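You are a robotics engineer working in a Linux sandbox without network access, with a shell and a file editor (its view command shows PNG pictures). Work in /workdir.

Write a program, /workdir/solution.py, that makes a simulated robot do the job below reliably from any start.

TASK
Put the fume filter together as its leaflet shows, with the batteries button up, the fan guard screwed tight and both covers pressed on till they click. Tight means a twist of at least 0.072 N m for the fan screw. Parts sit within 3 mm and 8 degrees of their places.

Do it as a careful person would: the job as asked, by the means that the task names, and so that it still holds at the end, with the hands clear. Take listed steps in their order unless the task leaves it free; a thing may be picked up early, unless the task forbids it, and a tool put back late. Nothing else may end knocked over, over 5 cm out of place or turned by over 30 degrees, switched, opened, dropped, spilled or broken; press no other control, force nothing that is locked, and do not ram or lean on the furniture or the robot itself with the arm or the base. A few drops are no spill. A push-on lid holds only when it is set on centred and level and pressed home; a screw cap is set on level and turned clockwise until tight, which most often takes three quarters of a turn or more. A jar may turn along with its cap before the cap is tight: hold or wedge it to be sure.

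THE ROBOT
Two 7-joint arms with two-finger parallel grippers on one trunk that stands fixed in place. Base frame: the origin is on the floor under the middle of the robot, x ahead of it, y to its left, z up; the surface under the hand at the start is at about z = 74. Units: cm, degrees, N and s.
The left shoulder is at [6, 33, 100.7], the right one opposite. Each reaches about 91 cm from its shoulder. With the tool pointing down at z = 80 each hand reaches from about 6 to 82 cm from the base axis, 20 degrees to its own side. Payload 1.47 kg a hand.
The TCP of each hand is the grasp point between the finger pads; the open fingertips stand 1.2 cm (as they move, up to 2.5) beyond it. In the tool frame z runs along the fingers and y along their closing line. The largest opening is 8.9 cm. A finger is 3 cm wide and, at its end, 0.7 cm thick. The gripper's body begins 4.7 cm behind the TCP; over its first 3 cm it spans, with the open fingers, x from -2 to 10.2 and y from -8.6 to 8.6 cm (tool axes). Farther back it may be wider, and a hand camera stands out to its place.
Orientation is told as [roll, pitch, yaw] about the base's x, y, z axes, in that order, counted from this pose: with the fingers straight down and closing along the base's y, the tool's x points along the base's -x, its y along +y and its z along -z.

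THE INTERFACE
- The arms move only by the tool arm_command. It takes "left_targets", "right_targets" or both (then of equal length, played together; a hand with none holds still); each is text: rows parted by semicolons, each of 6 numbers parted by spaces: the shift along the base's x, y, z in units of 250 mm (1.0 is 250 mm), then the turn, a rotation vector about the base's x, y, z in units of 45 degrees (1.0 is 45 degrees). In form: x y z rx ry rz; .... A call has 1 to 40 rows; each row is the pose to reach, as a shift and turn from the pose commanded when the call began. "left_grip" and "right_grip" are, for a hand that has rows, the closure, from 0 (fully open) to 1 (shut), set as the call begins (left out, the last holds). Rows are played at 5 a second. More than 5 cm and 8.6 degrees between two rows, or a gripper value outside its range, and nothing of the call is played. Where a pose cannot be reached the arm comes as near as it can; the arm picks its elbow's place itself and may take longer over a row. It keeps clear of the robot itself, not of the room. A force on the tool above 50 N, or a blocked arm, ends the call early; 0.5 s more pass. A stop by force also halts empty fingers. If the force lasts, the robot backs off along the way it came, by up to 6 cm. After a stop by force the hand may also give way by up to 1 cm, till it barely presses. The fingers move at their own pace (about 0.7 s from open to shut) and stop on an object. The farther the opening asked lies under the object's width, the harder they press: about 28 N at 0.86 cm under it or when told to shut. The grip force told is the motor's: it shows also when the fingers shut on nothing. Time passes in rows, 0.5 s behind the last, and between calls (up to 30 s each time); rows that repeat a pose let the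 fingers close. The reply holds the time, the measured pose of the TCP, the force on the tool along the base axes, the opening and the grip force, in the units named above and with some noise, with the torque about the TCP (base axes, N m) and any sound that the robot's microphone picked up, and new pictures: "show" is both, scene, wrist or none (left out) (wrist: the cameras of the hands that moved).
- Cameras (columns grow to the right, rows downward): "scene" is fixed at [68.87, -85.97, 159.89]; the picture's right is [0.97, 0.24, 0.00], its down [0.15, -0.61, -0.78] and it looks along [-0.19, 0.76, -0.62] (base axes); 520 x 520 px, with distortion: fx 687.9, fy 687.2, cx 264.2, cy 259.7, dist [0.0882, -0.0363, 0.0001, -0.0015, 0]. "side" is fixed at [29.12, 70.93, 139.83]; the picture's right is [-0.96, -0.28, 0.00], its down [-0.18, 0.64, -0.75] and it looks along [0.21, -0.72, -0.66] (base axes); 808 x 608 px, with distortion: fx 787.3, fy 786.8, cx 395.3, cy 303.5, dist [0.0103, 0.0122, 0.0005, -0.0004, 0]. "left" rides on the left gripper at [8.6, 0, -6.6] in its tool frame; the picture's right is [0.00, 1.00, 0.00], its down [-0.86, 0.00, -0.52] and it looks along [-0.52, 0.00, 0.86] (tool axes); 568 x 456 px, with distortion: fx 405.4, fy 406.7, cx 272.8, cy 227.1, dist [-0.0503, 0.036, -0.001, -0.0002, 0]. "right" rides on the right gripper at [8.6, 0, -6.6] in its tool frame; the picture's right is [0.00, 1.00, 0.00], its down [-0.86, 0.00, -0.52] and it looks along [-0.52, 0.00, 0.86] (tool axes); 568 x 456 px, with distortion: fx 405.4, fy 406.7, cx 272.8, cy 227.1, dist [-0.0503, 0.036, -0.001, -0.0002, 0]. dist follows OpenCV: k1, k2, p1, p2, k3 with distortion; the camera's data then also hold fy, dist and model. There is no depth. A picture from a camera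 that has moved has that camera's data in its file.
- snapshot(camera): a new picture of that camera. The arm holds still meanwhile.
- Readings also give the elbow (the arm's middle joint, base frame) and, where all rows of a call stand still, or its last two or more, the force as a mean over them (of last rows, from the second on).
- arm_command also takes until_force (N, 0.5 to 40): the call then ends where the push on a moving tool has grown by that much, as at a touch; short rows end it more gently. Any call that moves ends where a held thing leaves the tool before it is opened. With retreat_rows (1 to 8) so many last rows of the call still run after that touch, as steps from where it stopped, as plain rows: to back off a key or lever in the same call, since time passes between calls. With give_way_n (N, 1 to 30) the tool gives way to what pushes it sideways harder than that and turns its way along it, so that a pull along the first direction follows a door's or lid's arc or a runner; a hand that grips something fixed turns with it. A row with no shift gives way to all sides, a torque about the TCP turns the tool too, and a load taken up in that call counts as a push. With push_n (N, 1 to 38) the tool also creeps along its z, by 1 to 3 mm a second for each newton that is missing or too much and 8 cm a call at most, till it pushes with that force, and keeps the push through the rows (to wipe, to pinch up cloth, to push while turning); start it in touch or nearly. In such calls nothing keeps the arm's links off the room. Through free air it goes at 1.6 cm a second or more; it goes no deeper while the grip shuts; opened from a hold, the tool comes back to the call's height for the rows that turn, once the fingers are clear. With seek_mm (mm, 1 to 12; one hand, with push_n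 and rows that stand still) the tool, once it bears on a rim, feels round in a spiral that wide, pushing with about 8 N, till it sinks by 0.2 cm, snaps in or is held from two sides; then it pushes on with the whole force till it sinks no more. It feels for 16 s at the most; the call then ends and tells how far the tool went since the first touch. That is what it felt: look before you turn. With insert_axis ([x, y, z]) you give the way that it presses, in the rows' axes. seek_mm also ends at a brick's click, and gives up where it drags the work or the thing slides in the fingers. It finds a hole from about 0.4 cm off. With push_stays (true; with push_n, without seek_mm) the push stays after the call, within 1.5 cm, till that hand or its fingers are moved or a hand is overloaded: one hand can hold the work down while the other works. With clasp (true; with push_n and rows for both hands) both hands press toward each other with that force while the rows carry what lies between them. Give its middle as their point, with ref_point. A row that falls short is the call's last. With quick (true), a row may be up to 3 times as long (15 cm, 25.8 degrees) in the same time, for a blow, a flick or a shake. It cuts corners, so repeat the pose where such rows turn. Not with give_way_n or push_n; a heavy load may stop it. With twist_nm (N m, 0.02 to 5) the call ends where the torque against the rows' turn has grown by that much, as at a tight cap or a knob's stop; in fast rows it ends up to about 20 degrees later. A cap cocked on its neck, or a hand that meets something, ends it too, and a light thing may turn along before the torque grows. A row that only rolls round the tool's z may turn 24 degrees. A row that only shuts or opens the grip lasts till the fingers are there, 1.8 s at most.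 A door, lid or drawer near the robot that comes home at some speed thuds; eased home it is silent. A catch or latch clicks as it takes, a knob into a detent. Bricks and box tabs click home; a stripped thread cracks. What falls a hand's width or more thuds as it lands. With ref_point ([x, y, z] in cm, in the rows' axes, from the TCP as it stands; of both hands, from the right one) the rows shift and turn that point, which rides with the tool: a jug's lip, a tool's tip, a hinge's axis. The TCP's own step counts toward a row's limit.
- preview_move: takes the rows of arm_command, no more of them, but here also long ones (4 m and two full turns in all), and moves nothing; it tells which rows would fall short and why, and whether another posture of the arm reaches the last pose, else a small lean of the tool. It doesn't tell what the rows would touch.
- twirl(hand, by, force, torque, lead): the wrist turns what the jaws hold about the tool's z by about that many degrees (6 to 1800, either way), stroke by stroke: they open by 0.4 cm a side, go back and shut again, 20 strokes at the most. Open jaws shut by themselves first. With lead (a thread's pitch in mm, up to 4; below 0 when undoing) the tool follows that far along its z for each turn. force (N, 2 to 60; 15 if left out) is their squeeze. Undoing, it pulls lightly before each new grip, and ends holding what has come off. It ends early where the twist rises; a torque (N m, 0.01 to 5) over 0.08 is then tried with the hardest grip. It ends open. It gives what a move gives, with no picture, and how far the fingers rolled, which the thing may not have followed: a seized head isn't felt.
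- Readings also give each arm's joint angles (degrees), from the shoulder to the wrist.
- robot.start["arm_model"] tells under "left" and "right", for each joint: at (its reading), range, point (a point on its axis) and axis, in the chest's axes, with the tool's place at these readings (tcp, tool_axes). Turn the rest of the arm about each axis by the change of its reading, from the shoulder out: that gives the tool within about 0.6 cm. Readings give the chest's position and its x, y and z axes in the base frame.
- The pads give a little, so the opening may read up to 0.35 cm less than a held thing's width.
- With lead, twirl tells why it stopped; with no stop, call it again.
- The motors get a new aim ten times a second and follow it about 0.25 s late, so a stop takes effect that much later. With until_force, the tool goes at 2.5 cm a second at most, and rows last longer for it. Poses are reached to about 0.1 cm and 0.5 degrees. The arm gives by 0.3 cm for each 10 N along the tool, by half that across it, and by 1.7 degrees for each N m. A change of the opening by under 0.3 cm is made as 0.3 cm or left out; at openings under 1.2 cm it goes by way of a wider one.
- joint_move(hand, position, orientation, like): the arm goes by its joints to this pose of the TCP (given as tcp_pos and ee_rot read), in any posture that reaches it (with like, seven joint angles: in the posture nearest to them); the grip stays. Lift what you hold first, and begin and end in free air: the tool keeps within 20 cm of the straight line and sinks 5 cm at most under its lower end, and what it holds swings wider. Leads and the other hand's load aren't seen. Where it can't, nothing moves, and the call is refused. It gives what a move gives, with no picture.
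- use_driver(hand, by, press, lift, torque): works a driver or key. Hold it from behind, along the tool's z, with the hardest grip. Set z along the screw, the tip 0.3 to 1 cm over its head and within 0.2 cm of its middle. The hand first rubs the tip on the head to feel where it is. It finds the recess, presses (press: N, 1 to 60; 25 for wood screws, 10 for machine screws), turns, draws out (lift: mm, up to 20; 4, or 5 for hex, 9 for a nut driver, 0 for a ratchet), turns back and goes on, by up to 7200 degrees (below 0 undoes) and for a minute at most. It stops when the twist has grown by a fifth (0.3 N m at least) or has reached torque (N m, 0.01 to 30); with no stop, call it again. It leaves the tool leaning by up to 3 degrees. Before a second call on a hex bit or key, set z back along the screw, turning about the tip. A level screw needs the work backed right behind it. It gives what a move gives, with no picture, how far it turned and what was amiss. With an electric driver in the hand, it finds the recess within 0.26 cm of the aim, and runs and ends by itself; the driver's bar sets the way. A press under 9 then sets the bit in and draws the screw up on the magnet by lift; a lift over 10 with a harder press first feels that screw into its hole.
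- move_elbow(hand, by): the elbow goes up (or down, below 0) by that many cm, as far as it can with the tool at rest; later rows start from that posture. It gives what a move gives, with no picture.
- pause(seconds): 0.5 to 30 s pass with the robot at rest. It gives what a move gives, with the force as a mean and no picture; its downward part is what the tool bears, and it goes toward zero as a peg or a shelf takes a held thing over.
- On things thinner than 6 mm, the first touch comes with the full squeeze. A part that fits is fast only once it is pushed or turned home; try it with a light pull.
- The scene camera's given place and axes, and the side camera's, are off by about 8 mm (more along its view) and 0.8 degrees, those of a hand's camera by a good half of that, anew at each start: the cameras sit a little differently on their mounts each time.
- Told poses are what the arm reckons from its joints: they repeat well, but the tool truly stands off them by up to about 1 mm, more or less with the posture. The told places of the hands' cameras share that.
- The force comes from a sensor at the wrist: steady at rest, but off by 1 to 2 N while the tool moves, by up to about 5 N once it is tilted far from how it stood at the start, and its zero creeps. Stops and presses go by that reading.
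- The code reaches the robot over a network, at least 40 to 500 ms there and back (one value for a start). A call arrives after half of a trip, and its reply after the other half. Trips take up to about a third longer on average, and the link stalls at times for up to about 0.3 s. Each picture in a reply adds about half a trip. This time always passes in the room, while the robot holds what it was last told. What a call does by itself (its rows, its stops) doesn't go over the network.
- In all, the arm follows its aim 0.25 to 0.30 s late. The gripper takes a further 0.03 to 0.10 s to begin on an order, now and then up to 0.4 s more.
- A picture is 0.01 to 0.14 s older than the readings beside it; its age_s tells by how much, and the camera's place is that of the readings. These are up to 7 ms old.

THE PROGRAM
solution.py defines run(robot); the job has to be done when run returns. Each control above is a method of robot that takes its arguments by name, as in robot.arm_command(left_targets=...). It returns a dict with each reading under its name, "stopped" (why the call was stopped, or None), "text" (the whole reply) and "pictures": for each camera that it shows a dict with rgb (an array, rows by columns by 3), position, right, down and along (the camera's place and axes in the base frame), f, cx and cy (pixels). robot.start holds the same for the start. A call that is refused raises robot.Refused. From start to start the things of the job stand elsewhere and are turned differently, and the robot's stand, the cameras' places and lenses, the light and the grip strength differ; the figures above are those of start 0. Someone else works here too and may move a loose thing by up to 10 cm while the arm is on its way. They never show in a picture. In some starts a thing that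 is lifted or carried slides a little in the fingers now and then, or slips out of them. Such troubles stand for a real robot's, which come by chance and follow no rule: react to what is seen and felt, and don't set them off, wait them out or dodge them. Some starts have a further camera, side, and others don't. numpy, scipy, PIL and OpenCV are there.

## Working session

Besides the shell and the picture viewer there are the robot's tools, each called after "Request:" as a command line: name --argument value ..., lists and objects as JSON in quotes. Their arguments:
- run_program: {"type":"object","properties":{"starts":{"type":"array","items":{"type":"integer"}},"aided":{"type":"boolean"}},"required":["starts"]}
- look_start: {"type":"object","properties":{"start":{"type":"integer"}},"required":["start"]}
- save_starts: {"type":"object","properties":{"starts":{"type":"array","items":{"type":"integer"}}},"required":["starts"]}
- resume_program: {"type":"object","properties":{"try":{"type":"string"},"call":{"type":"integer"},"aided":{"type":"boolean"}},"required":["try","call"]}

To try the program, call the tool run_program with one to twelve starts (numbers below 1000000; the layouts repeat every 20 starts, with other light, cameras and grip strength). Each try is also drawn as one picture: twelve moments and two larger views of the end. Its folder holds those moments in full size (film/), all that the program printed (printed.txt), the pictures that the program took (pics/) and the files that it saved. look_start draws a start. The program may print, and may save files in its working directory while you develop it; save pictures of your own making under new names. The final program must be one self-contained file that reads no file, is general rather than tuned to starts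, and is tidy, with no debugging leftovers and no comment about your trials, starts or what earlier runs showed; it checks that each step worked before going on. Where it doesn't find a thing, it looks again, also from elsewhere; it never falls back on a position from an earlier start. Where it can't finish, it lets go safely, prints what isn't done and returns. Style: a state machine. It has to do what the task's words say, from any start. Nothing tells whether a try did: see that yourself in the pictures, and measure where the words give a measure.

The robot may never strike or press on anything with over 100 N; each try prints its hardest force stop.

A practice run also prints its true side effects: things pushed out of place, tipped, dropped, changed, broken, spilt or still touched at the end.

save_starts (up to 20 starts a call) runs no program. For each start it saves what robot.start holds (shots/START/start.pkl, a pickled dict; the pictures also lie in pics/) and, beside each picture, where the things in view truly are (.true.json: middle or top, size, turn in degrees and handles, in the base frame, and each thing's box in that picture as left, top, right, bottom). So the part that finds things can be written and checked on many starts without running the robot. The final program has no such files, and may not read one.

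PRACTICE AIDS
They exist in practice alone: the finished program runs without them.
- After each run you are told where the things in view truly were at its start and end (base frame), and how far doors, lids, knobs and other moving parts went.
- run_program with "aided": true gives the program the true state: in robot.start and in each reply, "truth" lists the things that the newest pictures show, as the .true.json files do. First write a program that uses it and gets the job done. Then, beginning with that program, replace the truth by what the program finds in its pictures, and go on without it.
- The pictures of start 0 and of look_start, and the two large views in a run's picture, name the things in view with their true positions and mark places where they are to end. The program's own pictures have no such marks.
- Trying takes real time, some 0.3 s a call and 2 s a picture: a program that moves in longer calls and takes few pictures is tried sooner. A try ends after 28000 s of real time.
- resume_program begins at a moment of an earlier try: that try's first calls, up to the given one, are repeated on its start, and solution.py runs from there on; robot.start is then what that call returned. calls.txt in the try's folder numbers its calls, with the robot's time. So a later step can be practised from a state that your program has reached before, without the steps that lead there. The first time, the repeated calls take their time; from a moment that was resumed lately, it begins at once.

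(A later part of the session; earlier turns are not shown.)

```bash
cd /workdir; cat src/head.py src/a_geometry.py src/b_robot_model.py src/c_vision.py
```

```text
import contextlib
import copy
import enum
import functools
import itertools
import math
from dataclasses import dataclass, field, replace

import cv2
import numpy as np
from scipy import ndimage
from scipy.spatial.transform import Rotation

# --------------------------------------------------------------------------- geometry
# A pose is a 4 x 4 matrix. Lengths are in cm, angles in degrees.

X, Y, Z = np.eye(3)


def unit(v):
    v = np.asarray(v, float)
    return v / np.maximum(np.linalg.norm(v, axis=-1, keepdims=True), 1e-12)


def shift(x=0.0, y=0.0, z=0.0):
    pose = np.eye(4)
    pose[:3, 3] = x, y, z
    return pose


def turn(axis, degrees):
    pose = np.eye(4)
    pose[:3, :3] = cv2.Rodrigues(unit(axis) * math.radians(degrees))[0]
    return pose


def nudge(step):
    """The pose of six numbers: a shift and a rotation vector."""
    pose = shift(*step[:3])
    pose[:3, :3] = cv2.Rodrigues(np.radians(step[3:]))[0]
    return pose


def rotation_vector(matrix):
    return Rotation.from_matrix(matrix[:3, :3]).as_rotvec(degrees=True)


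def inverse(pose):
    back = np.eye(4)
    back[:3, :3] = pose[:3, :3].T
    back[:3, 3] = -pose[:3, :3].T @ pose[:3, 3]
    return back


def place(pose, points):
    return np.asarray(points, float) @ pose[:3, :3].T + pose[:3, 3]


def placed_at(pose, point):
    """The same orientation at another point."""
    moved = pose.copy()
    moved[:3, 3] = point
    return moved


def raised(pose, height):
    return shift(z=height) @ pose


def frame(z_axis, y_hint, origin=(0, 0, 0)):
    z_axis = unit(z_axis)
    x_axis = unit(np.cross(y_hint, z_axis))
    pose = shift(*origin)
    pose[:3, :3] = np.column_stack([x_axis, np.cross(z_axis, x_axis), z_axis])
    return pose


def angle_between(a, b):
    return math.degrees(math.acos(np.clip(np.dot(unit(a), unit(b)), -1.0, 1.0)))


def distance(pose_a, pose_b):
    return float(np.linalg.norm(pose_a[:3, 3] - pose_b[:3, 3]))


def swivel(pose_a, pose_b):
    """The angle between the orientations of two poses."""
    return math.degrees(math.acos(np.clip(((pose_a[:3, :3] * pose_b[:3, :3]).sum() - 1) / 2, -1, 1)))


def compass(count):
    """Level unit vectors, evenly spread."""
    angles = np.linspace(0, 2 * np.pi, count, endpoint=False)
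    return np.c_[np.cos(angles), np.sin(angles), np.zeros(count)]


DOWN = turn(Y, 180)  # the tool at roll, pitch and yaw zero
CUBE = np.array(list(itertools.product((-1.0, 1.0), repeat=3)))


class Boxes:
    """Oriented boxes: middles (n, 3), axes (n, 3, 3) as columns, half sizes (n, 3)."""

    def __init__(self, middles=(), axes=(), halves=()):
        self.middles = np.reshape(middles, (-1, 3)).astype(float)
        self.axes = np.reshape(axes, (-1, 3, 3)).astype(float)
        self.halves = np.reshape(halves, (-1, 3)).astype(float)

    @classmethod
    def spanning(cls, *spans):
        """Boxes along the axes, each given as (x0, x1, y0, y1, z0, z1)."""
        ends = np.reshape(spans, (-1, 3, 2))
        return cls(ends.mean(2), [np.eye(3)] * len(ends), np.abs(np.diff(ends)) / 2)

    @classmethod
    def bar(cls, start, end, half_width, half_depth, side=X):
        """A box from one point to another, half_depth thick toward side."""
        axes = frame(np.subtract(end, start), side)[:3, :3]
        length = np.linalg.norm(np.subtract(end, start))
        return cls(np.add(start, end) / 2, axes, (half_width, half_depth, length / 2))

    @classmethod
    def rod(cls, radius, low, high):
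        """A six-sided prism round the z axis."""
        slab = cls.spanning((-radius, radius, -0.5 * radius, 0.5 * radius, low, high))
        return slab + slab.at(turn(Z, 60)) + slab.at(turn(Z, 120))

    def __add__(self, other):
        return Boxes(np.r_[self.middles, other.middles], np.r_[self.axes, other.axes],
                     np.r_[self.halves, other.halves])

    def at(self, pose):
        return Boxes(place(pose, self.middles), pose[:3, :3] @ self.axes, self.halves)

    def grown(self, margin):
        return Boxes(self.middles, self.axes, self.halves + margin)

    def corners(self):
        return self.middles[:, None] + (CUBE * self.halves[:, None]) @ self.axes.swapaxes(1, 2)

    def gap(self, other, far=3.0):
        """The least distance to the other boxes, up to far; below zero where they overlap."""
        apart = other.middles[None] - self.middles[:, None]
        spans = [np.abs(b.axes) @ b.halves[..., None] for b in (self, other)]
        near = (np.abs(apart) < spans[0][:, None, :, 0] + spans[1][None, :, :, 0] + far).all(2)
        mine, theirs = np.nonzero(near)
        if not len(mine):
            return far
        a, b = self.axes[mine].swapaxes(1, 2), other.axes[theirs].swapaxes(1, 2)
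        crossed = unit(np.cross(a[:, :, None], b[:, None]).reshape(-1, 9, 3) + 1e-9)
        tests = np.concatenate([a, b, crossed], 1)
        gaps = (np.abs(tests @ apart[mine, theirs][..., None])
                - np.abs(tests @ self.axes[mine]) @ self.halves[mine][..., None]
                - np.abs(tests @ other.axes[theirs]) @ other.halves[theirs][..., None])
        return min(far, float(gaps.max(1).min()))

    def crossings(self, starts, ways):
        """For each box and line, at which multiples of its way the line enters and leaves the box."""
        origin, ray = (starts - self.middles[:, None]) @ self.axes, ways @ self.axes
        ray = np.where(np.abs(ray) < 1e-9, 1e-9, ray)
        one, two = (-self.halves[:, None] - origin) / ray, (self.halves[:, None] - origin) / ray
        return np.minimum(one, two).max(2), np.maximum(one, two).min(2)

    def hide(self, eye, points):
        """Which points lie behind or in one of the boxes, as seen from eye."""
        enter, leave = self.crossings(eye, points - eye)
        return ((enter < leave) & (enter < 1) & (leave > 0)).any(0)

    def tops(self, points):
        """How high the boxes reach on the plumb line through each point."""
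        enter, leave = self.crossings(points, Z[None])
        return points[:, 2] + np.where(enter < leave, leave, -np.inf).max(0)

# --------------------------------------------------------------------------- the robot's shape

HANDS = ("right", "left")
SIDE = {"right": -1.0, "left": 1.0}
OPEN = 8.89
LENS = frame((-0.5158, 0, 0.8567), (-0.8567, 0, -0.5158), (8.6, 0, -6.6))  # camera in the tool
UPPER_ARM, FOREARM, WRIST_OFFSET, WRIST_TO_TCP = (5.25, 29.3), (-7.75, 34.25), 7.6, 24.7
JOINT_RANGE = np.array([[-170, 170], [-110, 112], [-170, 170], [32, 170],
                        [-170, 170], [14, 165], [-168, 168]])
OTHER_SHOULDER = {hand: Boxes.spanning((-2, 14, -25 * side, -41 * side, 60, 108)) for hand, side in SIDE.items()}
TRUNK = sum(OTHER_SHOULDER.values(), Boxes.spanning((-12, 14, -45, 45, 0, 75)))


def fingertip(width):
    """How far the fingertips stand beyond the TCP at an opening."""
    return math.sqrt(5.5 ** 2 - (width / 2 - 0.9) ** 2) - 3.0


@functools.lru_cache(maxsize=256)
def finger_boxes(width):
    tip, inner = fingertip(width), width / 2
    boxes = Boxes()
    for side in (-1, 1):
        boxes += Boxes.spanning(
            (-1.55, 1.55, side * inner, side * (inner + 0.72), tip - 1.2, tip),
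            (-1.6, 1.6, side * inner, side * (inner + 1.35), tip - 4.4, tip - 1.2))
    return boxes


@functools.lru_cache(maxsize=256)
def hand_boxes(width):
    """The fingers' links, the gripper's body and the camera, in the tool frame."""
    tip, inner = fingertip(width), width / 2
    boxes = Boxes()
    for side in (-1, 1):
        boxes += Boxes.bar((0, side * (inner + 0.7), tip - 3.9),
                           (0, side * (inner + 3.0), tip - 6.6), 1.0, 1.6)
    return (boxes + Boxes.bar((3, 0, -12.8), (8.5, 0, -8.8), 0.7, 0.7, Y)
            + Boxes.spanning((-2.6, 2.6, -5.4, 5.4, -7.7, -4.7), (-3.8, 3.8, -5.4, 5.4, -19, -7.7),
                             (-6.1, -3.0, -2.5, 2.5, -12.3, -7.8))
            + Boxes.spanning((-1.5, 1.5, -1.3, 1.3, -3.0, 0.0)).at(LENS))


def posture(hand, tool):
    """Joint angles with the elbow up and the arm's joints in the room; None out of reach."""
    mirror = np.diag([1.0, -SIDE[hand], 1.0, 1.0])
    tool = mirror @ tool @ mirror
    shoulder, way = np.array([6.0, -33.0, 100.7]), tool[:3, 2]
    flange = tool[:3, 3] - WRIST_TO_TCP * way - shoulder
    upper, fore = math.hypot(*UPPER_ARM), math.hypot(*FOREARM)
    forearm = unit([flange[0], flange[1], -0.3 * np.linalg.norm(flange)])
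    for _ in range(12):
        wrist = flange - WRIST_OFFSET * unit(forearm - forearm @ way * way)
        span = min(np.linalg.norm(wrist), upper + fore - 1e-6)
        bend = math.acos(max(-1.0, (span ** 2 - upper ** 2 - fore ** 2) / (2 * upper * fore)))
        swing = math.atan2(wrist[1], wrist[0])
        lean = (math.atan2(math.hypot(*wrist[:2]), wrist[2])
                - math.atan2(fore * math.sin(bend), upper + fore * math.cos(bend)))
        pitch = lean + bend - math.atan2(*FOREARM)
        out = np.array([math.cos(swing), math.sin(swing), 0.0])
        forearm = unit(0.4 * forearm + math.sin(pitch) * out + math.cos(pitch) * Z)
    swing, pitch, lift = np.degrees([swing, pitch, lean - math.atan2(*UPPER_ARM)])
    rest = (turn(Y, -pitch) @ turn(Z, -swing) @ tool @ turn(Z, 180))[:3, :3]
    angles = np.r_[swing, lift, 0.0, pitch - lift, np.degrees(
        [math.atan2(rest[1, 2], rest[0, 2]), math.acos(min(1.0, rest[2, 2])),
         math.atan2(rest[2, 1], -rest[2, 0])])]
    if (angles < JOINT_RANGE[:, 0]).any() or (angles > JOINT_RANGE[:, 1]).any():
        return None
    elbow = upper * (math.sin(lean) * out + math.cos(lean) * Z)
    return angles, place(mirror, shoulder + np.array([elbow, wrist, flange]))


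def arm_boxes(joints, tool):
    """Forearm and wrist, from the elbow, the wrist's middle and the last joint."""
    elbow, wrist, flange = joints
    across = np.cross(flange - wrist, tool[:3, 2])
    return (Boxes.bar(elbow, wrist, 5.5, 5.5, across)
            + Boxes.bar(wrist - 4.5 * unit(flange - wrist), flange, 4.8, 7.0, across)
            + Boxes.bar(flange - 4 * tool[:3, 2], flange + 7 * tool[:3, 2], 4.2, 4.2, across))


def forward(hand, angles):
    """The tool's pose and the arm's joints, as posture gives them, at these joint angles."""
    mirror = np.diag([1.0, -SIDE[hand], 1.0, 1.0])
    elbow = (shift(6, -33, 100.7) @ turn(Z, angles[0]) @ turn(Y, angles[1]) @ turn(Z, angles[2])
             @ shift(UPPER_ARM[0], 0, UPPER_ARM[1]) @ turn(Y, angles[3]))
    wrist = elbow @ shift(FOREARM[0], 0, FOREARM[1]) @ turn(Z, angles[4]) @ turn(Y, angles[5])
    flange = wrist @ shift(x=-WRIST_OFFSET)
    tool = flange @ turn(Z, angles[6] + 180) @ shift(z=WRIST_TO_TCP)
    return mirror @ tool @ mirror, place(mirror, [p[:3, 3] for p in (elbow, wrist, flange)])


def facing(hand, yaw, pitch=0.0):
    """The tool pointing down, turned inward by yaw; at a pitch of 31 its camera looks down."""
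    return turn(Z, SIDE[hand] * yaw) @ turn(Y, pitch) @ DOWN


def aimed_at(attitude, point, away):
    """The tool's pose, in this attitude, whose camera sees a point from so far away."""
    camera = placed_at(attitude, (0, 0, 0)) @ LENS
    return placed_at(attitude, point - away * camera[:3, 2] - camera[:3, 3])


# --------------------------------------------------------------------------- pictures and edges

@dataclass
class Mount:
    """How a hand's camera, fingers and base stand off their told poses, and the camera's cast."""
    camera: np.ndarray = field(default_factory=lambda: np.eye(4))
    tool: np.ndarray = field(default_factory=lambda: np.eye(4))
    base: np.ndarray = field(default_factory=lambda: np.eye(4))
    white: np.ndarray = field(default_factory=lambda: np.zeros(2))


def ramp(values, none, full):
    return np.clip((values - none) / (full - none), 0, 1)


class View:
    """One picture of a hand camera, with where it was taken."""

    def __init__(self, picture, width, mount):
        self.width, self.mount, self.shades = width, mount, None
        self.rgb = picture["rgb"].astype(np.float32)
        self.soft = cv2.GaussianBlur(self.rgb, (0, 0), 1.0)
        self.told = frame(picture["along"], picture["down"], picture["position"])
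        self.focal = np.array([picture["f"], picture.get("fy", picture["f"])])
        self.centre = np.array([picture["cx"], picture["cy"]])
        self.dist = np.array(picture.get("dist", np.zeros(5)), float)
        self.size = np.array(self.rgb.shape[1::-1])

    @property
    def pose(self):
        return self.mount.base @ self.told @ self.mount.camera

    @property
    def tool(self):
        return self.mount.base @ self.told @ inverse(LENS) @ self.mount.tool

    @property
    def eye(self):
        return self.pose[:3, 3]

    def project(self, points, camera=None):
        local = place(inverse(self.pose if camera is None else camera), points)
        flat = np.clip(local[..., :2] / np.maximum(local[..., 2:], 0.5), -1.5, 1.5)
        x, y = flat[..., 0], flat[..., 1]
        k1, k2, p1, p2, k3 = self.dist
        r2 = x * x + y * y
        radial = 1 + r2 * (k1 + r2 * (k2 + r2 * k3))
        bent = np.stack([x * radial + 2 * p1 * x * y + p2 * (r2 + 2 * x * x),
                         y * radial + 2 * p2 * x * y + p1 * (r2 + 2 * y * y)], -1)
        return bent * self.focal + self.centre

    def rays(self, pixels):
        matrix = np.array([[self.focal[0], 0, self.centre[0]],
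                           [0, self.focal[1], self.centre[1]], [0, 0, 1]])
        flat = cv2.undistortPoints(np.reshape(pixels, (-1, 1, 2)).astype(float), matrix, self.dist)
        return unit(np.c_[flat[:, 0], np.ones(len(flat))]) @ self.pose[:3, :3].T

    def on_level(self, pixels, height):
        """Where the pixels' rays meet a level plane."""
        rays = self.rays(pixels)
        return self.eye + rays * (height - self.eye[2]) / np.minimum(rays[:, 2:], -0.05)

    def sample(self, pixels, image=None):
        pixels = pixels.astype(np.float32)
        return cv2.remap(self.rgb if image is None else image, pixels[..., 0], pixels[..., 1],
                         cv2.INTER_LINEAR, borderMode=cv2.BORDER_REPLICATE)

    def inside(self, pixels, border=4):
        return ((pixels > border) & (pixels < self.size - 1 - border)).all(-1)

    def fingers(self, margin=0.2):
        width = round(self.width + 0.2, 2)  # their inner faces are known better than the rest
        inner, tip = width / 2, fingertip(width)
        links = Boxes.spanning(*((-1.6, 1.6, side * inner, side * (inner + 2), tip - 6, tip - 3.5)
                                 for side in (-1, 1)))
        return (finger_boxes(width) + links).grown(margin).at(self.tool)

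    def as_from(self, other):
        """This picture as if it were taken from another's place: true for what the hand holds."""
        twin = copy.copy(self)
        twin.told = other.told
        return twin

    def outline(self, boxes):
        """A mask of the pixels that the boxes cover."""
        mask = np.zeros(self.rgb.shape[:2], np.uint8)
        for corners in self.project(boxes.corners()):
            cv2.fillConvexPoly(mask, cv2.convexHull(np.round(corners).astype(np.int32)), 1)
        return mask

    def free(self):
        """A mask of the pixels that the hand's own fingers leave free."""
        return 1 - self.outline(self.fingers())

    @property
    def tint(self):
        """How much greener and how much bluer than red each pixel is."""
        logs = np.log(self.soft + 4)
        return logs[..., 1:] - logs[..., :1]

    def slopes(self):
        """For each of eight directions, how clearly the picture changes along it, from -1 to 1."""
        logs = np.log(self.soft + 20)
        across, down = (cv2.Sobel(logs, -1, dx, 1 - dx, scale=0.125) for dx in (1, 0))
        steep = np.array([np.sqrt(((x * across + y * down) ** 2).mean(2))
                          for x, y, _ in compass(16)[:8].astype(np.float32)])
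        steep *= (steep / (steep.max(0) + 1e-6)) ** 6
        clear = np.array([cv2.GaussianBlur(layer / (layer + 0.02), (0, 0), 1.2) for layer in steep])
        return (clear - 0.6 * clear.mean(0)).astype(np.float16)

    def ground(self):
        """The rays of every fourth pixel, as a picture."""
        columns, rows = np.meshgrid(*(np.arange(1.5, end, 4) for end in self.size))
        return self.rays(np.stack([columns, rows], -1)).reshape(*rows.shape, 3)

    def covered(self, boxes):
        """A coarse mask of the pixels that boxes cover, however far these reach out of the picture."""
        hidden = boxes.hide(self.eye, self.eye + 200 * self.ground.reshape(-1, 3))
        return cv2.resize(hidden.reshape(self.ground.shape[:2]).astype(np.float32), self.size) > 0.5


class Edges:
    """Points on edges: each with the edge's way, the normals of the two faces that meet
    there, and the way to its darker side (zero where either side may be darker).
    Between the facets of a round wall an edge shows only as part of the outline.
    The core is a part of the body that may hide some of its own edges."""

    def __init__(self, rows=(), core=None):
        self.rows, self.core = np.reshape(rows, (-1, 5, 3)).astype(float), core
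        self.points, self.ways, self.first, self.second, self.dark = self.rows.swapaxes(0, 1)

    def __add__(self, other):
        return Edges(np.r_[self.rows, other.rows], self.core or other.core)

    def at(self, pose):
        rows = self.rows @ pose[:3, :3].T
        rows[:, 0] += pose[:3, 3]
        return Edges(rows, self.core and self.core.at(pose))

    def facing(self, eye):
        """Which of the edges the body itself leaves in sight."""
        sight = unit(eye - self.points)
        first, second = (self.first * sight).sum(1), (self.second * sight).sum(1)
        bend = 1 - (self.first * self.second).sum(1)
        shown = np.where((bend > 1e-6) & (bend < 0.2), first * second < 0, np.maximum(first, second) > 0.08)
        shown &= np.abs((self.ways * sight).sum(1)) < 0.97
        if self.core:
            shown[shown] = ~self.core.hide(eye, self.points[shown])
        return shown

    @classmethod
    def line(cls, start, end, first, second, dark=(0, 0, 0), spacing=0.25):
        way = np.subtract(end, start)
        length = np.linalg.norm(way)
        inset = min(0.15 / length, 0.3)
        steps = np.linspace(inset, 1 - inset, max(2, round(length / spacing)))
        return cls([(start + step * way, way / length, first, second, dark) for step in steps])

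    @classmethod
    def ring(cls, middle, radius, dark=0.0, normal=Z, rim=False):
        """A level circle; dark is 1 where its inside is darker, -1 where its outside is."""
        return cls([(middle + radius * out, np.cross(Z, out), normal, out if rim else normal,
                     -dark * out) for out in compass(max(14, round(radius * 25)))])

    @classmethod
    def wall(cls, radius, low, high, dark=0.0, spacing=0.25):
        """A round wall about the z axis, dark as for a ring."""
        outs, edges = compass(36), cls()
        for one, two in zip(outs, np.roll(outs, 1, 0)):
            out = unit(one + two)
            edges += cls.line(radius * out + low * Z, radius * out + high * Z, one, two,
                              -dark * out, spacing)
        return edges

    @classmethod
    def cylinder(cls, radius, low, high, spacing=0.25):
        return (cls.wall(radius, low, high, spacing=spacing) + cls.ring(high * Z, radius, rim=True)
                + cls.ring(low * Z, radius, normal=-Z, rim=True))

    @classmethod
    def skin(cls, loops, borders):
        """A smooth body through loops of points, which run anticlockwise and from below.
        borders gives the darker side for the loops at which its colour changes."""
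        along, upward = np.roll(loops, -1, 1) - loops, np.diff(loops, axis=0)
        faces, none = unit(np.cross(along[:-1] + along[1:], upward)), np.zeros_like(upward)
        middles, along = loops + along / 2, unit(along)
        hoops = np.stack([middles[1:-1], along[1:-1], faces[1:], faces[:-1], none[1:]], 2)
        edges = (cls(np.stack([loops[:-1] + upward / 2, unit(upward), faces, np.roll(faces, 1, 1), none], 2))
                 + cls(hoops[(faces[1:] * faces[:-1]).sum(2) < 0.9995]))
        for k, dark in borders.items():
            edges += cls(np.stack([middles[k], along[k], faces[k], faces[k], dark * upward[k]], 1))
        return edges

    @classmethod
    def rectangle(cls, middle, length, width, dark=0.0, normal=Z):
        """A level rectangle, dark as for a ring."""
        edges = cls()
        for out, along, reach, half in ((X, Y, length / 2, width / 2), (Y, X, width / 2, length / 2)):
            for side in (-1, 1):
                centre = middle + side * reach * out
                edges += cls.line(centre - half * along, centre + half * along,
                                  normal, normal, -dark * side * out)
        return edges

    @classmethod
    def box(cls, size):
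        half, edges = np.diag(size) / 2, cls()
        for axis in range(3):
            for one, two in itertools.product((-1, 1), repeat=2):
                a, b = one * half[axis - 1], two * half[axis - 2]
                edges += cls.line(a + b - half[axis], a + b + half[axis], unit(a), unit(b))
        return edges


def box_skin(size, spacing=0.55):
    """Patches of a box's surface: their middles, and normals as long as their areas."""
    patches = []
    for axis, side in itertools.product(range(3), (-1, 1)):
        counts = [1 if k == axis else max(2, round(size[k] / spacing)) for k in range(3)]
        steps = [[side / 2] if k == axis else (np.arange(n) + 0.5) / n - 0.5 for k, n in enumerate(counts)]
        normal = side * np.eye(3)[axis] * np.prod(size) / size[axis] / np.prod(counts)
        patches += [(np.multiply(step, size), normal) for step in itertools.product(*steps)]
    return np.array(patches)


def round_skin(radius, low, high, spacing=0.45, ends=True):
    """Patches of a cylinder about the z axis, as box_skin gives them."""
    count, outs = max(2, round((high - low) / spacing)), compass(12)
    patches = [(radius * out + z * Z, out * math.pi * radius * (high - low) / (6 * count))
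               for z in low + (np.arange(count) + 0.5) * (high - low) / count for out in outs]
    return np.array(patches + [(0.7 * radius * out + z * Z, side * Z * math.pi * radius ** 2 / 6)
                               for z, side in ((low, -1), (high, 1)) for out in outs[::2] if ends])


@dataclass
class Marks:
    """Edge points of a model and where they were found in one view."""
    view: View
    points: np.ndarray
    pixels: np.ndarray
    normals: np.ndarray
    weights: np.ndarray

    def errors(self, pose, camera=None):
        """How far the model's points lie off the edges found, in pixels."""
        off = self.view.project(place(pose, self.points), camera) - self.pixels
        return (off * self.normals).sum(1)


def edge_strength(slope, darker):
    """The strength of colour slopes; zero where they darken toward the wrong side."""
    return np.sqrt((slope ** 2).mean(-1)) * (slope.sum(-1) * darker[:, None] <= 0)


def best_slide(view, pixels, normals, darker, slide):
    """The shift of up to slide pixels that lays the whole model best on the picture's edges."""
    steps = np.linspace(-slide, slide, 2 * math.ceil(slide / 1.5) + 1)
    shifts = np.stack(np.meshgrid(steps, steps), -1).reshape(-1, 2)
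    some = slice(None, None, 1 + len(pixels) // 160)
    spots, normals = pixels[some, None] + shifts, normals[some, None]
    slope = (view.sample(spots + 1.2 * normals, view.soft)
             - view.sample(spots - 1.2 * normals, view.soft)) / 2.4
    strength = edge_strength(slope, darker[some])
    merit = (strength / (strength + 3)).mean(0) * (1 - 0.04 * (shifts ** 2).sum(1) / slide ** 2)
    return shifts[merit.argmax()]


def find_marks(view, edges, pose, reach, screens, slide=0):
    """Looks across each visible edge of a model, up to reach pixels, for the picture's edge."""
    seen = edges.at(pose)
    pixels = view.project(seen.points)
    keep = seen.facing(view.eye) & view.inside(pixels)
    keep[keep] = ~screens.hide(view.eye, seen.points[keep])
    if not keep.any():
        return Marks(view, np.zeros((0, 3)), np.zeros((0, 2)), np.zeros((0, 2)), np.zeros(0))
    points, pixels = seen.points[keep], pixels[keep]
    ways = unit(view.project(points + 0.01 * seen.ways[keep]) - pixels)
    normals = ways[:, ::-1] * (1, -1)
    darker = np.sign(((view.project(points + 0.01 * seen.dark[keep]) - pixels) * normals).sum(1))
    if slide:
        pixels = pixels + best_slide(view, pixels, normals, darker, slide)
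    steps = np.arange(-reach - 3, reach + 3.01, 0.5)
    across = pixels[:, None] + steps[None, :, None] * normals[:, None]
    profile = sum(view.sample(across + beside * ways[:, None]) for beside in (-2, -0.7, 0.7, 2)) / 4
    strength = edge_strength(2 * ndimage.gaussian_filter1d(profile, 1.6, axis=1, order=1), darker)
    peaks = (strength >= np.roll(strength, 1, 1)) & (strength > np.roll(strength, -1, 1))
    merit = np.sqrt(strength) * np.exp(-0.8 * (steps / reach) ** 2) * peaks * (np.abs(steps) <= reach)
    best, each = np.clip(merit.argmax(1), 1, len(steps) - 2), np.arange(len(points))
    before, top, after = (strength[each, best + k] for k in (-1, 0, 1))
    offset = steps[best] + 0.25 * np.clip((after - before) / (2 * top - before - after + 1e-6), -1, 1)
    weights = np.clip((top - 0.6) / 2.5, 0, 1) * (merit[each, best] > 0)
    return Marks(view, edges.points[keep], pixels + offset[:, None] * normals, normals, weights)


def robust_solve(errors_of, weights, spreads, scale, prior=None, rounds=3):
    """Gauss-Newton for small steps that make the errors (pixels) least, with outliers
    beyond about scale left out. Each step is drawn to -prior as if known to its spread."""
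    spreads = np.asarray(spreads, float)
    prior = np.zeros(len(spreads)) if prior is None else prior
    errors = errors_of(np.zeros(len(spreads)))
    slopes = np.column_stack([(errors_of(1e-3 * way) - errors) / 1e-3 for way in np.eye(len(spreads))])
    step = np.zeros(len(spreads))
    for _ in range(rounds):
        trust = weights / (1 + ((errors + slopes @ step) / scale) ** 2) ** 2
        step = np.linalg.solve(slopes.T * trust @ slopes + np.diag(spreads ** -2.0),
                               -slopes.T * trust @ errors - prior / spreads ** 2)
    return step


FAR = ((5, 25), (4, 8), (3, 0), (3, 0), (2, 0), (2, 0))  # rounds of a fit: reach and slide
WIDE = ((10, 12), (8, 0), (6, 0), (5, 0), (4, 0), (3, 0))
NEAR = ((4, 7), (4, 0), (3, 0), (2, 0), (2, 0))


@dataclass
class Fit:
    pose: np.ndarray
    marks: list

    @property
    def count(self):
        return sum(len(marks.points) for marks in self.marks)

    def support(self, tolerance):
        """How many of the model's points have an edge within so many pixels."""
        return sum(marks.weights @ (np.abs(marks.errors(self.pose)) < tolerance) for marks in self.marks)

    @property
    def share(self):
        """The share of the model's visible edges that the pictures bear out."""
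        return self.support(0.9) / max(self.count, 12)


def fit_pose(views, edges, guess, spreads, rounds, screens=Boxes(), pivot=None):
    """Moves a model from a guess till its edges lie on the pictures'. The guess is good to its
    spreads along and about the axes of pivot: by default the base's axes at the model's middle."""
    pivot = shift(*guess[:3, 3]) if pivot is None else pivot
    local, step = inverse(pivot) @ guess, np.zeros(6)
    for reach, slide in rounds:
        marks = [find_marks(view, edges, pivot @ nudge(step) @ local, reach, screens + view.fingers(), slide)
                 for view in views]
        step = step + robust_solve(
            lambda more: np.concatenate([m.errors(pivot @ nudge(step + more) @ local) for m in marks]),
            np.concatenate([m.weights for m in marks]), spreads, 30 if slide else reach / 2.5, step)
    return Fit(pivot @ nudge(step) @ local, marks)


def refit(views, edges, guess, spreads, screens):
    """The best fit near a guess or farther along the bench, where the views bear that out better."""
    best = fit_pose(views, edges, guess, spreads, NEAR, screens)
    fits = [fit_pose(views, edges, best.pose @ shift(along), spreads, NEAR[1:], screens)
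            for along in (-0.3, 0.3, -0.6, 0.6)]
    fits.append(fit_pose(views, edges, guess, np.multiply(spreads, (5, 5, 1, 1, 1, 4)), FAR, screens))
    return max([best] + fits, key=lambda fit: fit.share - 0.04 * min(2.0, distance(fit.pose, guess)))
```

```bash
cd /workdir; cat src/d_things.py src/e_calibration.py
```

```text
# --------------------------------------------------------------------------- the things
# The housing's frame lies in the middle of its deck, with x toward the fan.

DECK = 78.5            # where the search for the housing begins
BOARD_TOP, TABLE_TOP, COLLAR, GUARD_TOP = -3.6, -4.5, 0.4, 1.73
FAN_X, SCREW_Y, WELL_X, WELL_Y = 5.5, 2.7, -7.4, 1.2
SLOTS = ((-4.4, 1.08), (-2.5, 1.68), (-0.3, 1.68))
SLOT_LENGTH = 4.68


def housing_edges():
    edges = Edges.rectangle(np.zeros(3), 18.4, 8.0) + Edges.ring(FAN_X * X, 1.99, 1)
    for side in (-1, 1):
        edges += Edges.ring(np.array([FAN_X, side * SCREW_Y, 0]), 0.245, 1)
        edges += Edges.ring(np.array([WELL_X, side * WELL_Y, COLLAR]), 0.935, 1)
    for x, width in SLOTS:
        edges += Edges.rectangle(np.array([x, 0, COLLAR]), width, SLOT_LENGTH, 1)
    return edges


HOUSING_EDGES = housing_edges()
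HOUSING_BOXES = Boxes.spanning((-9.2, 9.2, -4, 4, BOARD_TOP, 0), (-5.2, 1.0, -2.6, 2.6, 0, COLLAR),
                               (-8.7, -6.1, -2.45, 2.45, 0, COLLAR),
                               (2.65, 8.35, -2, 2, 0, COLLAR), (4, 7, -3.75, 3.75, 0, COLLAR))
BOARD = (-33, 33, -22, 11)
BOARD_BOXES = Boxes.spanning((*BOARD, TABLE_TOP, BOARD_TOP))
BENCH_BOXES = BOARD_BOXES + Boxes.spanning((-80, 80, -60, 60, -12, TABLE_TOP))
UNSEEN_BOXES = Boxes.spanning(  # whatever else may lie beyond the board's ends
    (-80, BOARD[0] - 4, -30, 20, TABLE_TOP, -0.3), (BOARD[1] + 4, 80, -30, 20, TABLE_TOP, -0.3))
BLOCK_BOXES = Boxes.spanning(  # the wooden blocks that are fixed to the board
    (-10.05, 10.05, -3.5, -1.5, BOARD_TOP, -2.9), (-10.05, 10.05, 1.5, 3.5, BOARD_TOP, -2.9),
    (-8.7, -6.7, -4.85, 4.85, BOARD_TOP, -2.9), (6.7, 8.7, -4.85, 4.85, BOARD_TOP, -2.9),
    (13.6, 19.4, -9.7, -7.3, BOARD_TOP, -2.3), (25.3, 27.7, -10.7, -8.3, BOARD_TOP, -0.6),
    (-27.7, -27.05, -7.2, -4.8, BOARD_TOP, -2.5), (-25.95, -25.3, -7.2, -4.8, BOARD_TOP, -2.5))
RACK = shift(16.5, -8.5, -2.3)  # the top of the block in whose holes a screw stands upright
RACK_HOLES = np.array([(-1.7, 0, 0), (1.7, 0, 0)])
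RACK_EDGES = sum((Edges.ring(hole, 0.295, 1) for hole in RACK_HOLES), Edges.rectangle(np.zeros(3), 5.8, 2.4))
LEAFLET_WIDTH, LEAFLET_LENGTH, LEAFLET_SLOPE = 42.0, 30.0, 62.0
LEAFLET_BOXES = Boxes.spanning((-LEAFLET_WIDTH / 2, LEAFLET_WIDTH / 2, 0, LEAFLET_LENGTH, -1.5, 0))


@dataclass(eq=False)
class Grip:
    """A way to hold a part: the tool's pose in its frame, with the fingertips level with the
    point that is gripped; they go from least to most deeper."""
    pose: np.ndarray
    width: float
    least: float
    most: float
    cost: float
    fits: bool = False  # good for fitting the part into its seat

    @property
    def tilt(self):
        return angle_between(self.pose[:3, 2], -Z)

    def tool(self, depth):
        return self.pose @ shift(z=depth - fingertip(self.width))


def approach(across, tilt, offset=0.0, height=0.0, skew=0.0, lean=0.0):
    """The tool on an upright part: closing along one of its axes, tilted about that axis, turned by
    skew and tilted again by lean. It passes the point at a height on the part's axis by offset."""
    return frame(-Z, across, height * Z) @ turn(Y, -tilt) @ turn(Z, skew) @ turn(Y, -lean) @ shift(-offset)


@dataclass(eq=False)
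class Kind:
    name: str
    count: int
    size: tuple
    colours: tuple  # names of Shades, the most telling first
    edges: Edges
    skin: np.ndarray
    boxes: Boxes
    turns: list  # the rotations that leave it the same
    rests: list  # the rotations in which it stays on a level surface, the handiest first
    grips: list
    tell: Edges = Edges()  # the edges that tell its top from its foot
    trust: float = 0.15    # how much its colours count against its edges
    bulk: Boxes = None     # of a hollow part, what nothing can reach into

    @property
    def is_round(self):
        return self.turns is ROUND

    def hull(self):
        """The points on which it may rest."""
        return self.edges.points[::1 + len(self.edges.points) // 250]

    def resting(self, rest):
        """Its pose over a level surface on which it rests in this rotation."""
        return raised(rest, -place(rest, self.edges.points)[:, 2].min())


UPRIGHT, FLAT, ON_EDGE, UPSIDE_DOWN = np.eye(4), turn(Y, 90), turn(X, 90), turn(X, 180)
ROUND = [turn(Z, yaw) for yaw in range(0, 360, 15)]
HALF_TURN = [UPRIGHT, turn(Z, 180)]
ANY_END = HALF_TURN + [UPSIDE_DOWN, turn(Y, 180)]
HEAD, SCREW_TIP = 1.05, -1.3  # the middle of a screw's head and its tip, along the screw


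def block_grips(size, bite, fitting, axes=(0, 1)):
    """Grips of a block, at least bite deep; fitting gives the cost of each axis that may fit it."""
    least, most = bite - size[2] / 2, min(size[2] / 2, 2.4 - size[2] / 2)
    grips = [Grip(approach((X, Y)[axis], 0, offset), size[axis], least, most,
                  fitting.get(axis, 0.5) + abs(offset), axis in fitting)
             for axis in axes for offset in (0, 0.4, -0.4)]
    poses = [(approach((X, Y)[axis], side * tilt, offset), 1 + tilt / 30 + abs(offset))
             for axis in axes for side in (1, -1) for offset in (0, 0.6, -0.6)
             for tilt in (20, 35, 45, 60, 90, 120, 135, 180)]
    poses += [(approach((X, Y)[axis], 90, skew=skew, lean=lean), 5 + abs(lean) / 30)
              for axis in axes for skew in (90, -90) for lean in (0, 20, -20)]
    for pose, cost in poses:
        _, width, length = np.abs(pose[:3, :3].T) @ size
        grips.append(Grip(pose, width, bite - length / 2, min(0.6, 3.4 - length / 2), cost))
    return grips


def screw_grips():
    """With its head in the pads' corner, a screw goes in one move from lying to upright in the rack;
    from there it is fitted by its head from above. The other grips only move it."""
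    grips = [Grip(approach(Y, tilt, -1.17, HEAD), 0.9, 0.15, 0.3, abs(tilt - 30) / 20, True)
             for tilt in (24, 28, 33, 38)]
    grips += [Grip(approach(Y, 0, 0, HEAD), 0.9, 0.2, 0.27, 0, True)]
    slants = [(0, offset) for offset in (0, 0.8, -0.8, 1.25, -1.25)] + [
        (side * lean, side * 1.15) for lean in (12, 24, 40, 56) for side in (1, -1)]
    for (lean, offset), side in itertools.product(slants, (1, -1)):
        cost = 1 + abs(lean) / 20 + abs(offset) / 4
        grips += [Grip(approach(Y, side * 84, offset, HEAD, skew, lean), 0.9, 0.1, 0.47, cost + abs(skew) / 15)
                  for skew in (0, 20, -20, 40, -40)]
        grips += [Grip(approach(Y, 84, offset, 0, side * 90, lean), 2.6, 0.1, 0.47, cost + 4)]
    return grips


def block(name, count, size, colours, turns, bite, fitting, marks=Edges()):
    rests = [UPRIGHT, FLAT, ON_EDGE] + [UPSIDE_DOWN] * (turns is HALF_TURN)
    return Kind(name, count, size, colours, Edges.box(np.array(size) - 0.02) + marks, box_skin(size),
                Boxes(np.zeros(3), np.eye(3), np.array(size) / 2), turns, rests, block_grips(size, bite, fitting))


def cap(name, size, colours, bite, fitting, marks=Edges()):
    hollow = Edges.rectangle(-size[2] / 2 * Z, size[0] - 0.45, size[1] - 0.45, 1, -Z)
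    top = Boxes((size[2] / 2 - 0.22) * Z, np.eye(3), (size[0] / 2, size[1] / 2, 0.22))
    return replace(block(name, 1, size, colours, HALF_TURN, bite, fitting, marks), tell=hollow, bulk=top)


def opening_edges(top, *rings):
    """The openings in the top of the fan or its guard."""
    edges = Edges.ring(top * Z, 2.1, 1)
    for radius, dark in rings:
        edges += Edges.ring(top * Z, radius, dark)
    for side in (-1, 1):
        edges += Edges.ring(np.array([0, side * SCREW_Y, top]), 0.305, 1)
    return edges


BATTERY = Kind("battery", 2, (1.8, 1.8, 5.2), ("green",),
               Edges.cylinder(0.9, -2.57, 2.42) + Edges.ring(2.45 * Z, 0.69),
               round_skin(0.9, -2.6, 2.45, ends=False), Boxes.rod(0.9, -2.6, 2.6), ROUND,
               [UPRIGHT, FLAT, UPSIDE_DOWN], block_grips((1.8, 1.8, 5.2), 1.0, {1: 0}, (1,)),
               tell=Edges.ring(2.6 * Z, 0.28, rim=True) + Edges.wall(0.28, 2.45, 2.6))
FILTER = block("yellow filter", 1, (1.0, 4.6, 5.2), ("yellow",), ANY_END, 1.0, {0: 0, 1: 0.6})
FILTER.skin = FILTER.skin[(np.abs(FILTER.skin[:, 0, 1:]) > (1.9, 2.2)).any(1)]  # its frame alone is yellow
CARTRIDGE = block("carbon cartridge", 2, (1.6, 4.6, 5.2), ("dark",), ANY_END, 1.0, {1: 0})
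FAN = block("fan", 1, (5.0, 6.8, 1.4), ("orange", "dark"), HALF_TURN, 0.6, {0: 0, 1: 0.2}, opening_edges(0.7))
GUARD = cap("fan guard", (5.6, 7.4, 0.9), ("grille",), 0.45, {0: 0, 1: 0.2},
            opening_edges(0.45, (1.73, -1), (1.5, 1), (1.17, -1), (0.95, 1)))
GUARD.skin = round_skin(2.0, -0.45, 0.45)[-12:]  # the grille alone tells it from the table
BLUE_COVER = cap("blue cover", (6.7, 5.7, 2.4), ("blue",), 1.0, {1: 0})
GREEN_COVER = cap("green cover", (3.1, 5.4, 2.4), ("green",), 1.0, {1: 0})
HEAD_EDGES = Edges.cylinder(0.45, 0.82, 1.28, 0.1)
SHANK_EDGES = (Edges.wall(0.24, -1.2, 0.8, spacing=0.12) + Edges.ring(SCREW_TIP * Z, 0.16, normal=-Z, rim=True)
               + Edges(core=Boxes.rod(0.39, 0.84, 1.26)))
SCREW = Kind("screw", 2, (0.9, 0.9, 2.6), ("shiny",), HEAD_EDGES + SHANK_EDGES,
             np.r_[round_skin(0.45, 0.8, 1.3, 0.2), round_skin(0.24, SCREW_TIP, 0.8, 0.2, False)],
             Boxes.rod(0.45, 0.8, 1.3) + Boxes.rod(0.24, SCREW_TIP, 0.8), ROUND,
             [turn(Y, 84), UPSIDE_DOWN], screw_grips(), trust=0.3)


def handle_edges():
    """The driver's handle: square with round corners, black between a yellow collar and cap."""
    heights = np.array([-0.25, 0.05, 0.3, 0.77, 1.0, 1.25, 1.5, 1.8, 2.1, 2.4, 2.7, 3.0, 3.3, 3.6,
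                        3.95, 4.25, 4.45, 4.6, 4.69, 4.74])
    radii = np.array([1.24, 1.34, 1.31, 1.25, 1.32, 1.41, 1.47, 1.54, 1.57, 1.59, 1.59, 1.59, 1.59, 1.6,
                      1.61, 1.53, 1.34, 1.07, 0.58, 0.02])
    outs = compass(36)
    outs = outs / (np.abs(outs) ** 2.8).sum(1, keepdims=True) ** (1 / 2.8) * (0.97, 1.03, 1)
    return (Edges.skin(radii[:, None, None] * outs + heights[:, None, None] * Z, {3: 1, 14: -1})
            + Edges.ring(heights[0] * Z, 1.3, normal=-Z, rim=True)
            + Edges(core=Boxes.rod(1.05, -0.2, 4.4) + Boxes.rod(1.33, 1.9, 4.1)))


DRIVER_TIP = -4.75
DRIVER = Kind("screwdriver", 1, (3.1, 3.3, 9.5), ("yellow", "dark"),
              handle_edges() + Edges.cylinder(0.25, DRIVER_TIP + 0.4, -0.3),
              np.r_[round_skin(1.6, 1.3, 4.6, 0.6), round_skin(1.3, -0.25, 1.3, 0.6, False)],
              Boxes.rod(1.7, 1.4, 4.75) + Boxes.rod(1.35, -0.3, 1.4) + Boxes.rod(0.3, DRIVER_TIP, -0.3),
              [UPRIGHT], [turn(axis, 88) for axis in (Y, X, -Y, -X)],
              [Grip(approach(across, tilt, 0, 2.9), 3.3, 1.0 - abs(tilt) / 60,
                    2.2 - abs(tilt) / 40, abs(tilt) / 20, abs(tilt) < 90)
               for across in (X, Y, -X, -Y) for tilt in (0, 30, -30, 45, -45, 60, -60, 90, -90)])
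KINDS = (DRIVER, FAN, BLUE_COVER, GREEN_COVER, GUARD, BATTERY, CARTRIDGE, FILTER, SCREW)  # as searched for
STAND = shift(26.5, -9.5, BOARD_TOP - DRIVER_TIP)


@dataclass(eq=False)
class Part:
    kind: Kind
    pose: np.ndarray
    fitted: bool = False

    @property
    def boxes(self):
        return self.kind.boxes.at(self.pose)


@dataclass(eq=False)
class Step:
    """A part goes into its seat, which is given in the housing's frame."""
    kind: Kind
    seat: np.ndarray
    entry: float                  # how far over its seat the part meets the rim
    slack: float                  # how far over the place of letting go it counts as inside
    fall: float = 0.0             # how far over its seat it is let go
    floor: float = COLLAR + 0.05  # the height that the fingers stay over
    part: Part = None             # the part, once it is in the seat
    tight: bool = False           # of a screw
    presses: int = 0              # how often the part was pressed on from above


def leaflet_steps():
    blocks = [(BATTERY, WELL_X, side * WELL_Y) for side in (1, -1)]
    blocks += [(kind, x, 0) for kind, (x, _) in zip((FILTER, CARTRIDGE, CARTRIDGE), SLOTS)]
    return ([Step(kind, shift(x, y, -0.6), 3.6, 2.8) for kind, x, y in blocks]
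            + [Step(FAN, shift(FAN_X, 0, 0.7), 0.4, 0.17), Step(GUARD, shift(FAN_X, 0, 1.28), 0.57, 0.17)]
            + [Step(SCREW, shift(FAN_X, side * SCREW_Y, 1.2), GUARD_TOP + 0.1, 0.3) for side in (1, -1)]
            + [Step(DRIVER, STAND, 3.0, 1.0), Step(BLUE_COVER, shift(-2.1, 0, 1.2), 2.0, 0.22),
               Step(GREEN_COVER, shift(WELL_X, 0, 1.2), 1.85, 0.22)])


RACK_STEPS = [Step(SCREW, RACK @ shift(*hole), 1.3, 0.3, 0.55, BOARD_TOP) for hole in RACK_HOLES]


# --------------------------------------------------------------------------- calibration

def finger_edges():
    """The outline of the open fingers as the hand's camera sees it, in the tool frame."""
    edges = Edges()
    for side in (-1, 1):
        for start, end, dark in FINGER_OUTLINE:
            start, end = (np.add(p, (0, OPEN / 2, fingertip(OPEN))) * (1, side, 1) for p in (start, end))
            edges += Edges.line(start, end, X, -Z, dark * (1, side, 1), 0.1)
    return edges


FINGER_OUTLINE = (((-1.1, 0, -0.095), (1.1, 0, -0.095), -Z), ((-1.48, 0, -0.4), (-1.48, 0, -3.0), X),
                  ((1.6, 0.675, -0.4), (1.6, 0.675, -1.7), -Y), ((1.45, 0.2, -0.082), (1.45, 0.7, -0.082), -Z))
FINGER_EDGES = finger_edges()


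def plan_view(view, pose, half_size, scale):
    """A view laid flat on the xy plane of a pose, and where that shows something."""
    xs, ys = (np.arange(-half, half + 1e-6, 1 / scale) for half in half_size)
    points = place(pose, np.stack([*np.meshgrid(xs, ys), np.zeros((len(ys), len(xs)))], -1))
    pixels = view.project(points)
    return view.sample(pixels, view.soft), view.inside(pixels) & (view.sample(pixels, view.free) > 0)


def spot_housing(view):
    """The housing's rough pose in a view and how well it matches, from 0 to 1."""
    scale, half = 5, 34
    middle = view.on_level(view.centre, DECK)[0]
    picture, shown = plan_view(view, shift(*middle), (half, half), scale)
    shade = np.log(picture[..., 2] + 10)
    shade = np.where(shown, shade, np.median(shade[shown])).astype(np.float32)
    x, y = np.meshgrid(np.arange(-50, 51) / scale, np.arange(-24, 25) / scale)
    pattern = np.where((np.abs(x) < 9.2) & (np.abs(y) < 4), 1.0, 0.5)
    pattern[(np.hypot(x - FAN_X, y) < 2) | (np.hypot(x - WELL_X, np.abs(y) - WELL_Y) < 0.94)] = 0.2
    for slot_x, width in SLOTS:
        pattern[(np.abs(x - slot_x) < width / 2) & (np.abs(y) < SLOT_LENGTH / 2)] = 0.0
    pattern = cv2.GaussianBlur(pattern.astype(np.float32), (0, 0), 0.8)
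    grain = np.random.default_rng(0).normal(0, 0.03, shade.shape).astype(np.float32)
    best = (None, 0.0)
    for yaw in range(0, 360, 5):
        spin = cv2.getRotationMatrix2D((half * scale, half * scale), yaw, 1)
        turned = cv2.warpAffine(shade, spin, shade.shape, borderMode=cv2.BORDER_REPLICATE) + grain
        _, match, _, (column, row) = cv2.minMaxLoc(
            cv2.matchTemplate(turned, pattern, cv2.TM_CCOEFF_NORMED))
        if match > best[1]:
            offset = shift((column + 50) / scale - half, (row + 24) / scale - half)
            best = (shift(*middle) @ turn(Z, yaw) @ offset, match)
    return best


def mark_housing(view, housing):
    """The housing's edges in a view whose camera may sit well off its told place."""
    guesses = [view.pose @ nudge((0, 0, depth, 0, 0, roll)) @ inverse(view.pose) @ housing
               for depth in (-0.7, 0, 0.7) for roll in (-1, 0, 1)]
    fits = [fit_pose([view], HOUSING_EDGES, guess, (3,) * 6, FAR, view.fingers(0.6)) for guess in guesses]
    return max(fits, key=lambda fit: fit.share)


def calibrate(views, housing):
    """Sets one hand's mount from its views of the housing and of its own open fingers.
    Returns the housing's pose, or None where too few views show it."""
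    mount = views[0].mount
    fits = [mark_housing(view, housing) for view in views]
    seen = [fit.marks[0] for fit in fits if fit.share > 0.75 and fit.count > 200]
    if len(seen) < 4:
        return None

    spreads = np.ravel([(0.6,) * 6, (0.1, 0.1, 0.04, 0.03, 0.03, 0.1), (2, 2, 1, 0.1, 0.1, 3)]
                       + [(0.04,) * 3 + (0.08,) * 3] * len(seen))

    def errors(values, fingers):
        camera, tool, pose, *wobbles = (nudge(step) for step in values.reshape(-1, 6))
        return np.concatenate(
            [marks.errors(housing @ pose, marks.view.told @ camera @ wobble)
             for marks, wobble in zip(seen, wobbles)]
            + [marks.errors(inverse(LENS) @ tool, camera) for marks in fingers])

    def improved(values, scale, fingers):
        weights = np.concatenate([marks.weights for marks in seen + fingers])
        values = values + robust_solve(lambda more: errors(values + more, fingers),
                                       weights, spreads, scale, values)
        mount.camera, mount.tool = nudge(values[:6]), nudge(values[6:12])
        return values

    values = np.zeros(len(spreads))
    for scale in (100, 20, 3, 1):
        values = improved(values, scale, [])
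    for reach, slide in ((8, 16), (8, 0), (5, 0), (3, 0), (2, 0)):
        fingers = [find_marks(view, FINGER_EDGES, view.tool, reach, Boxes(), slide) for view in views]
        values = improved(values, 0.7 * reach, fingers)
    deck = place(housing, [[(x, y, 0) for x in range(-8, 3) for y in (-3.3, 3.3)]])
    mount.white = np.median([marks.view.sample(marks.view.project(deck), marks.view.tint)[0]
                             for marks in seen], (0, 1))
    return housing @ nudge(values[12:18])


def spot_leaflet(views, housing):
    """The pose of the leaflet's foot: the first long edge behind the board. None if there is none."""
    scale, half, found = 10, (36, 3), []
    for yaw in np.arange(-4, 4.1, 0.5):
        strip = housing @ shift(0, 15, TABLE_TOP) @ turn(Z, yaw)
        steps = shown = 0
        for view in views:
            picture, seen = plan_view(view, strip, half, scale)
            shade, seen = np.log(picture.mean(2) + 4), seen[3:] & seen[:-3]
            steps, shown = steps + seen * np.clip(shade[3:] - shade[:-3], -0.15, 0.15), shown + seen
        runs = ndimage.uniform_filter1d(steps / np.maximum(shown, 1), int(LEAFLET_WIDTH * scale), 1, mode="constant")
        runs *= np.linspace(1.25, 0.75, len(runs))[:, None]
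        row, column = np.unravel_index(runs.argmax(), runs.shape)
        found.append((runs.max(), strip @ shift(column / scale - half[0], (row + 1.5) / scale - half[1])))
    strength, foot = max(found, key=lambda entry: entry[0])
    return foot @ turn(X, LEAFLET_SLOPE) if strength > 0.03 else None
```

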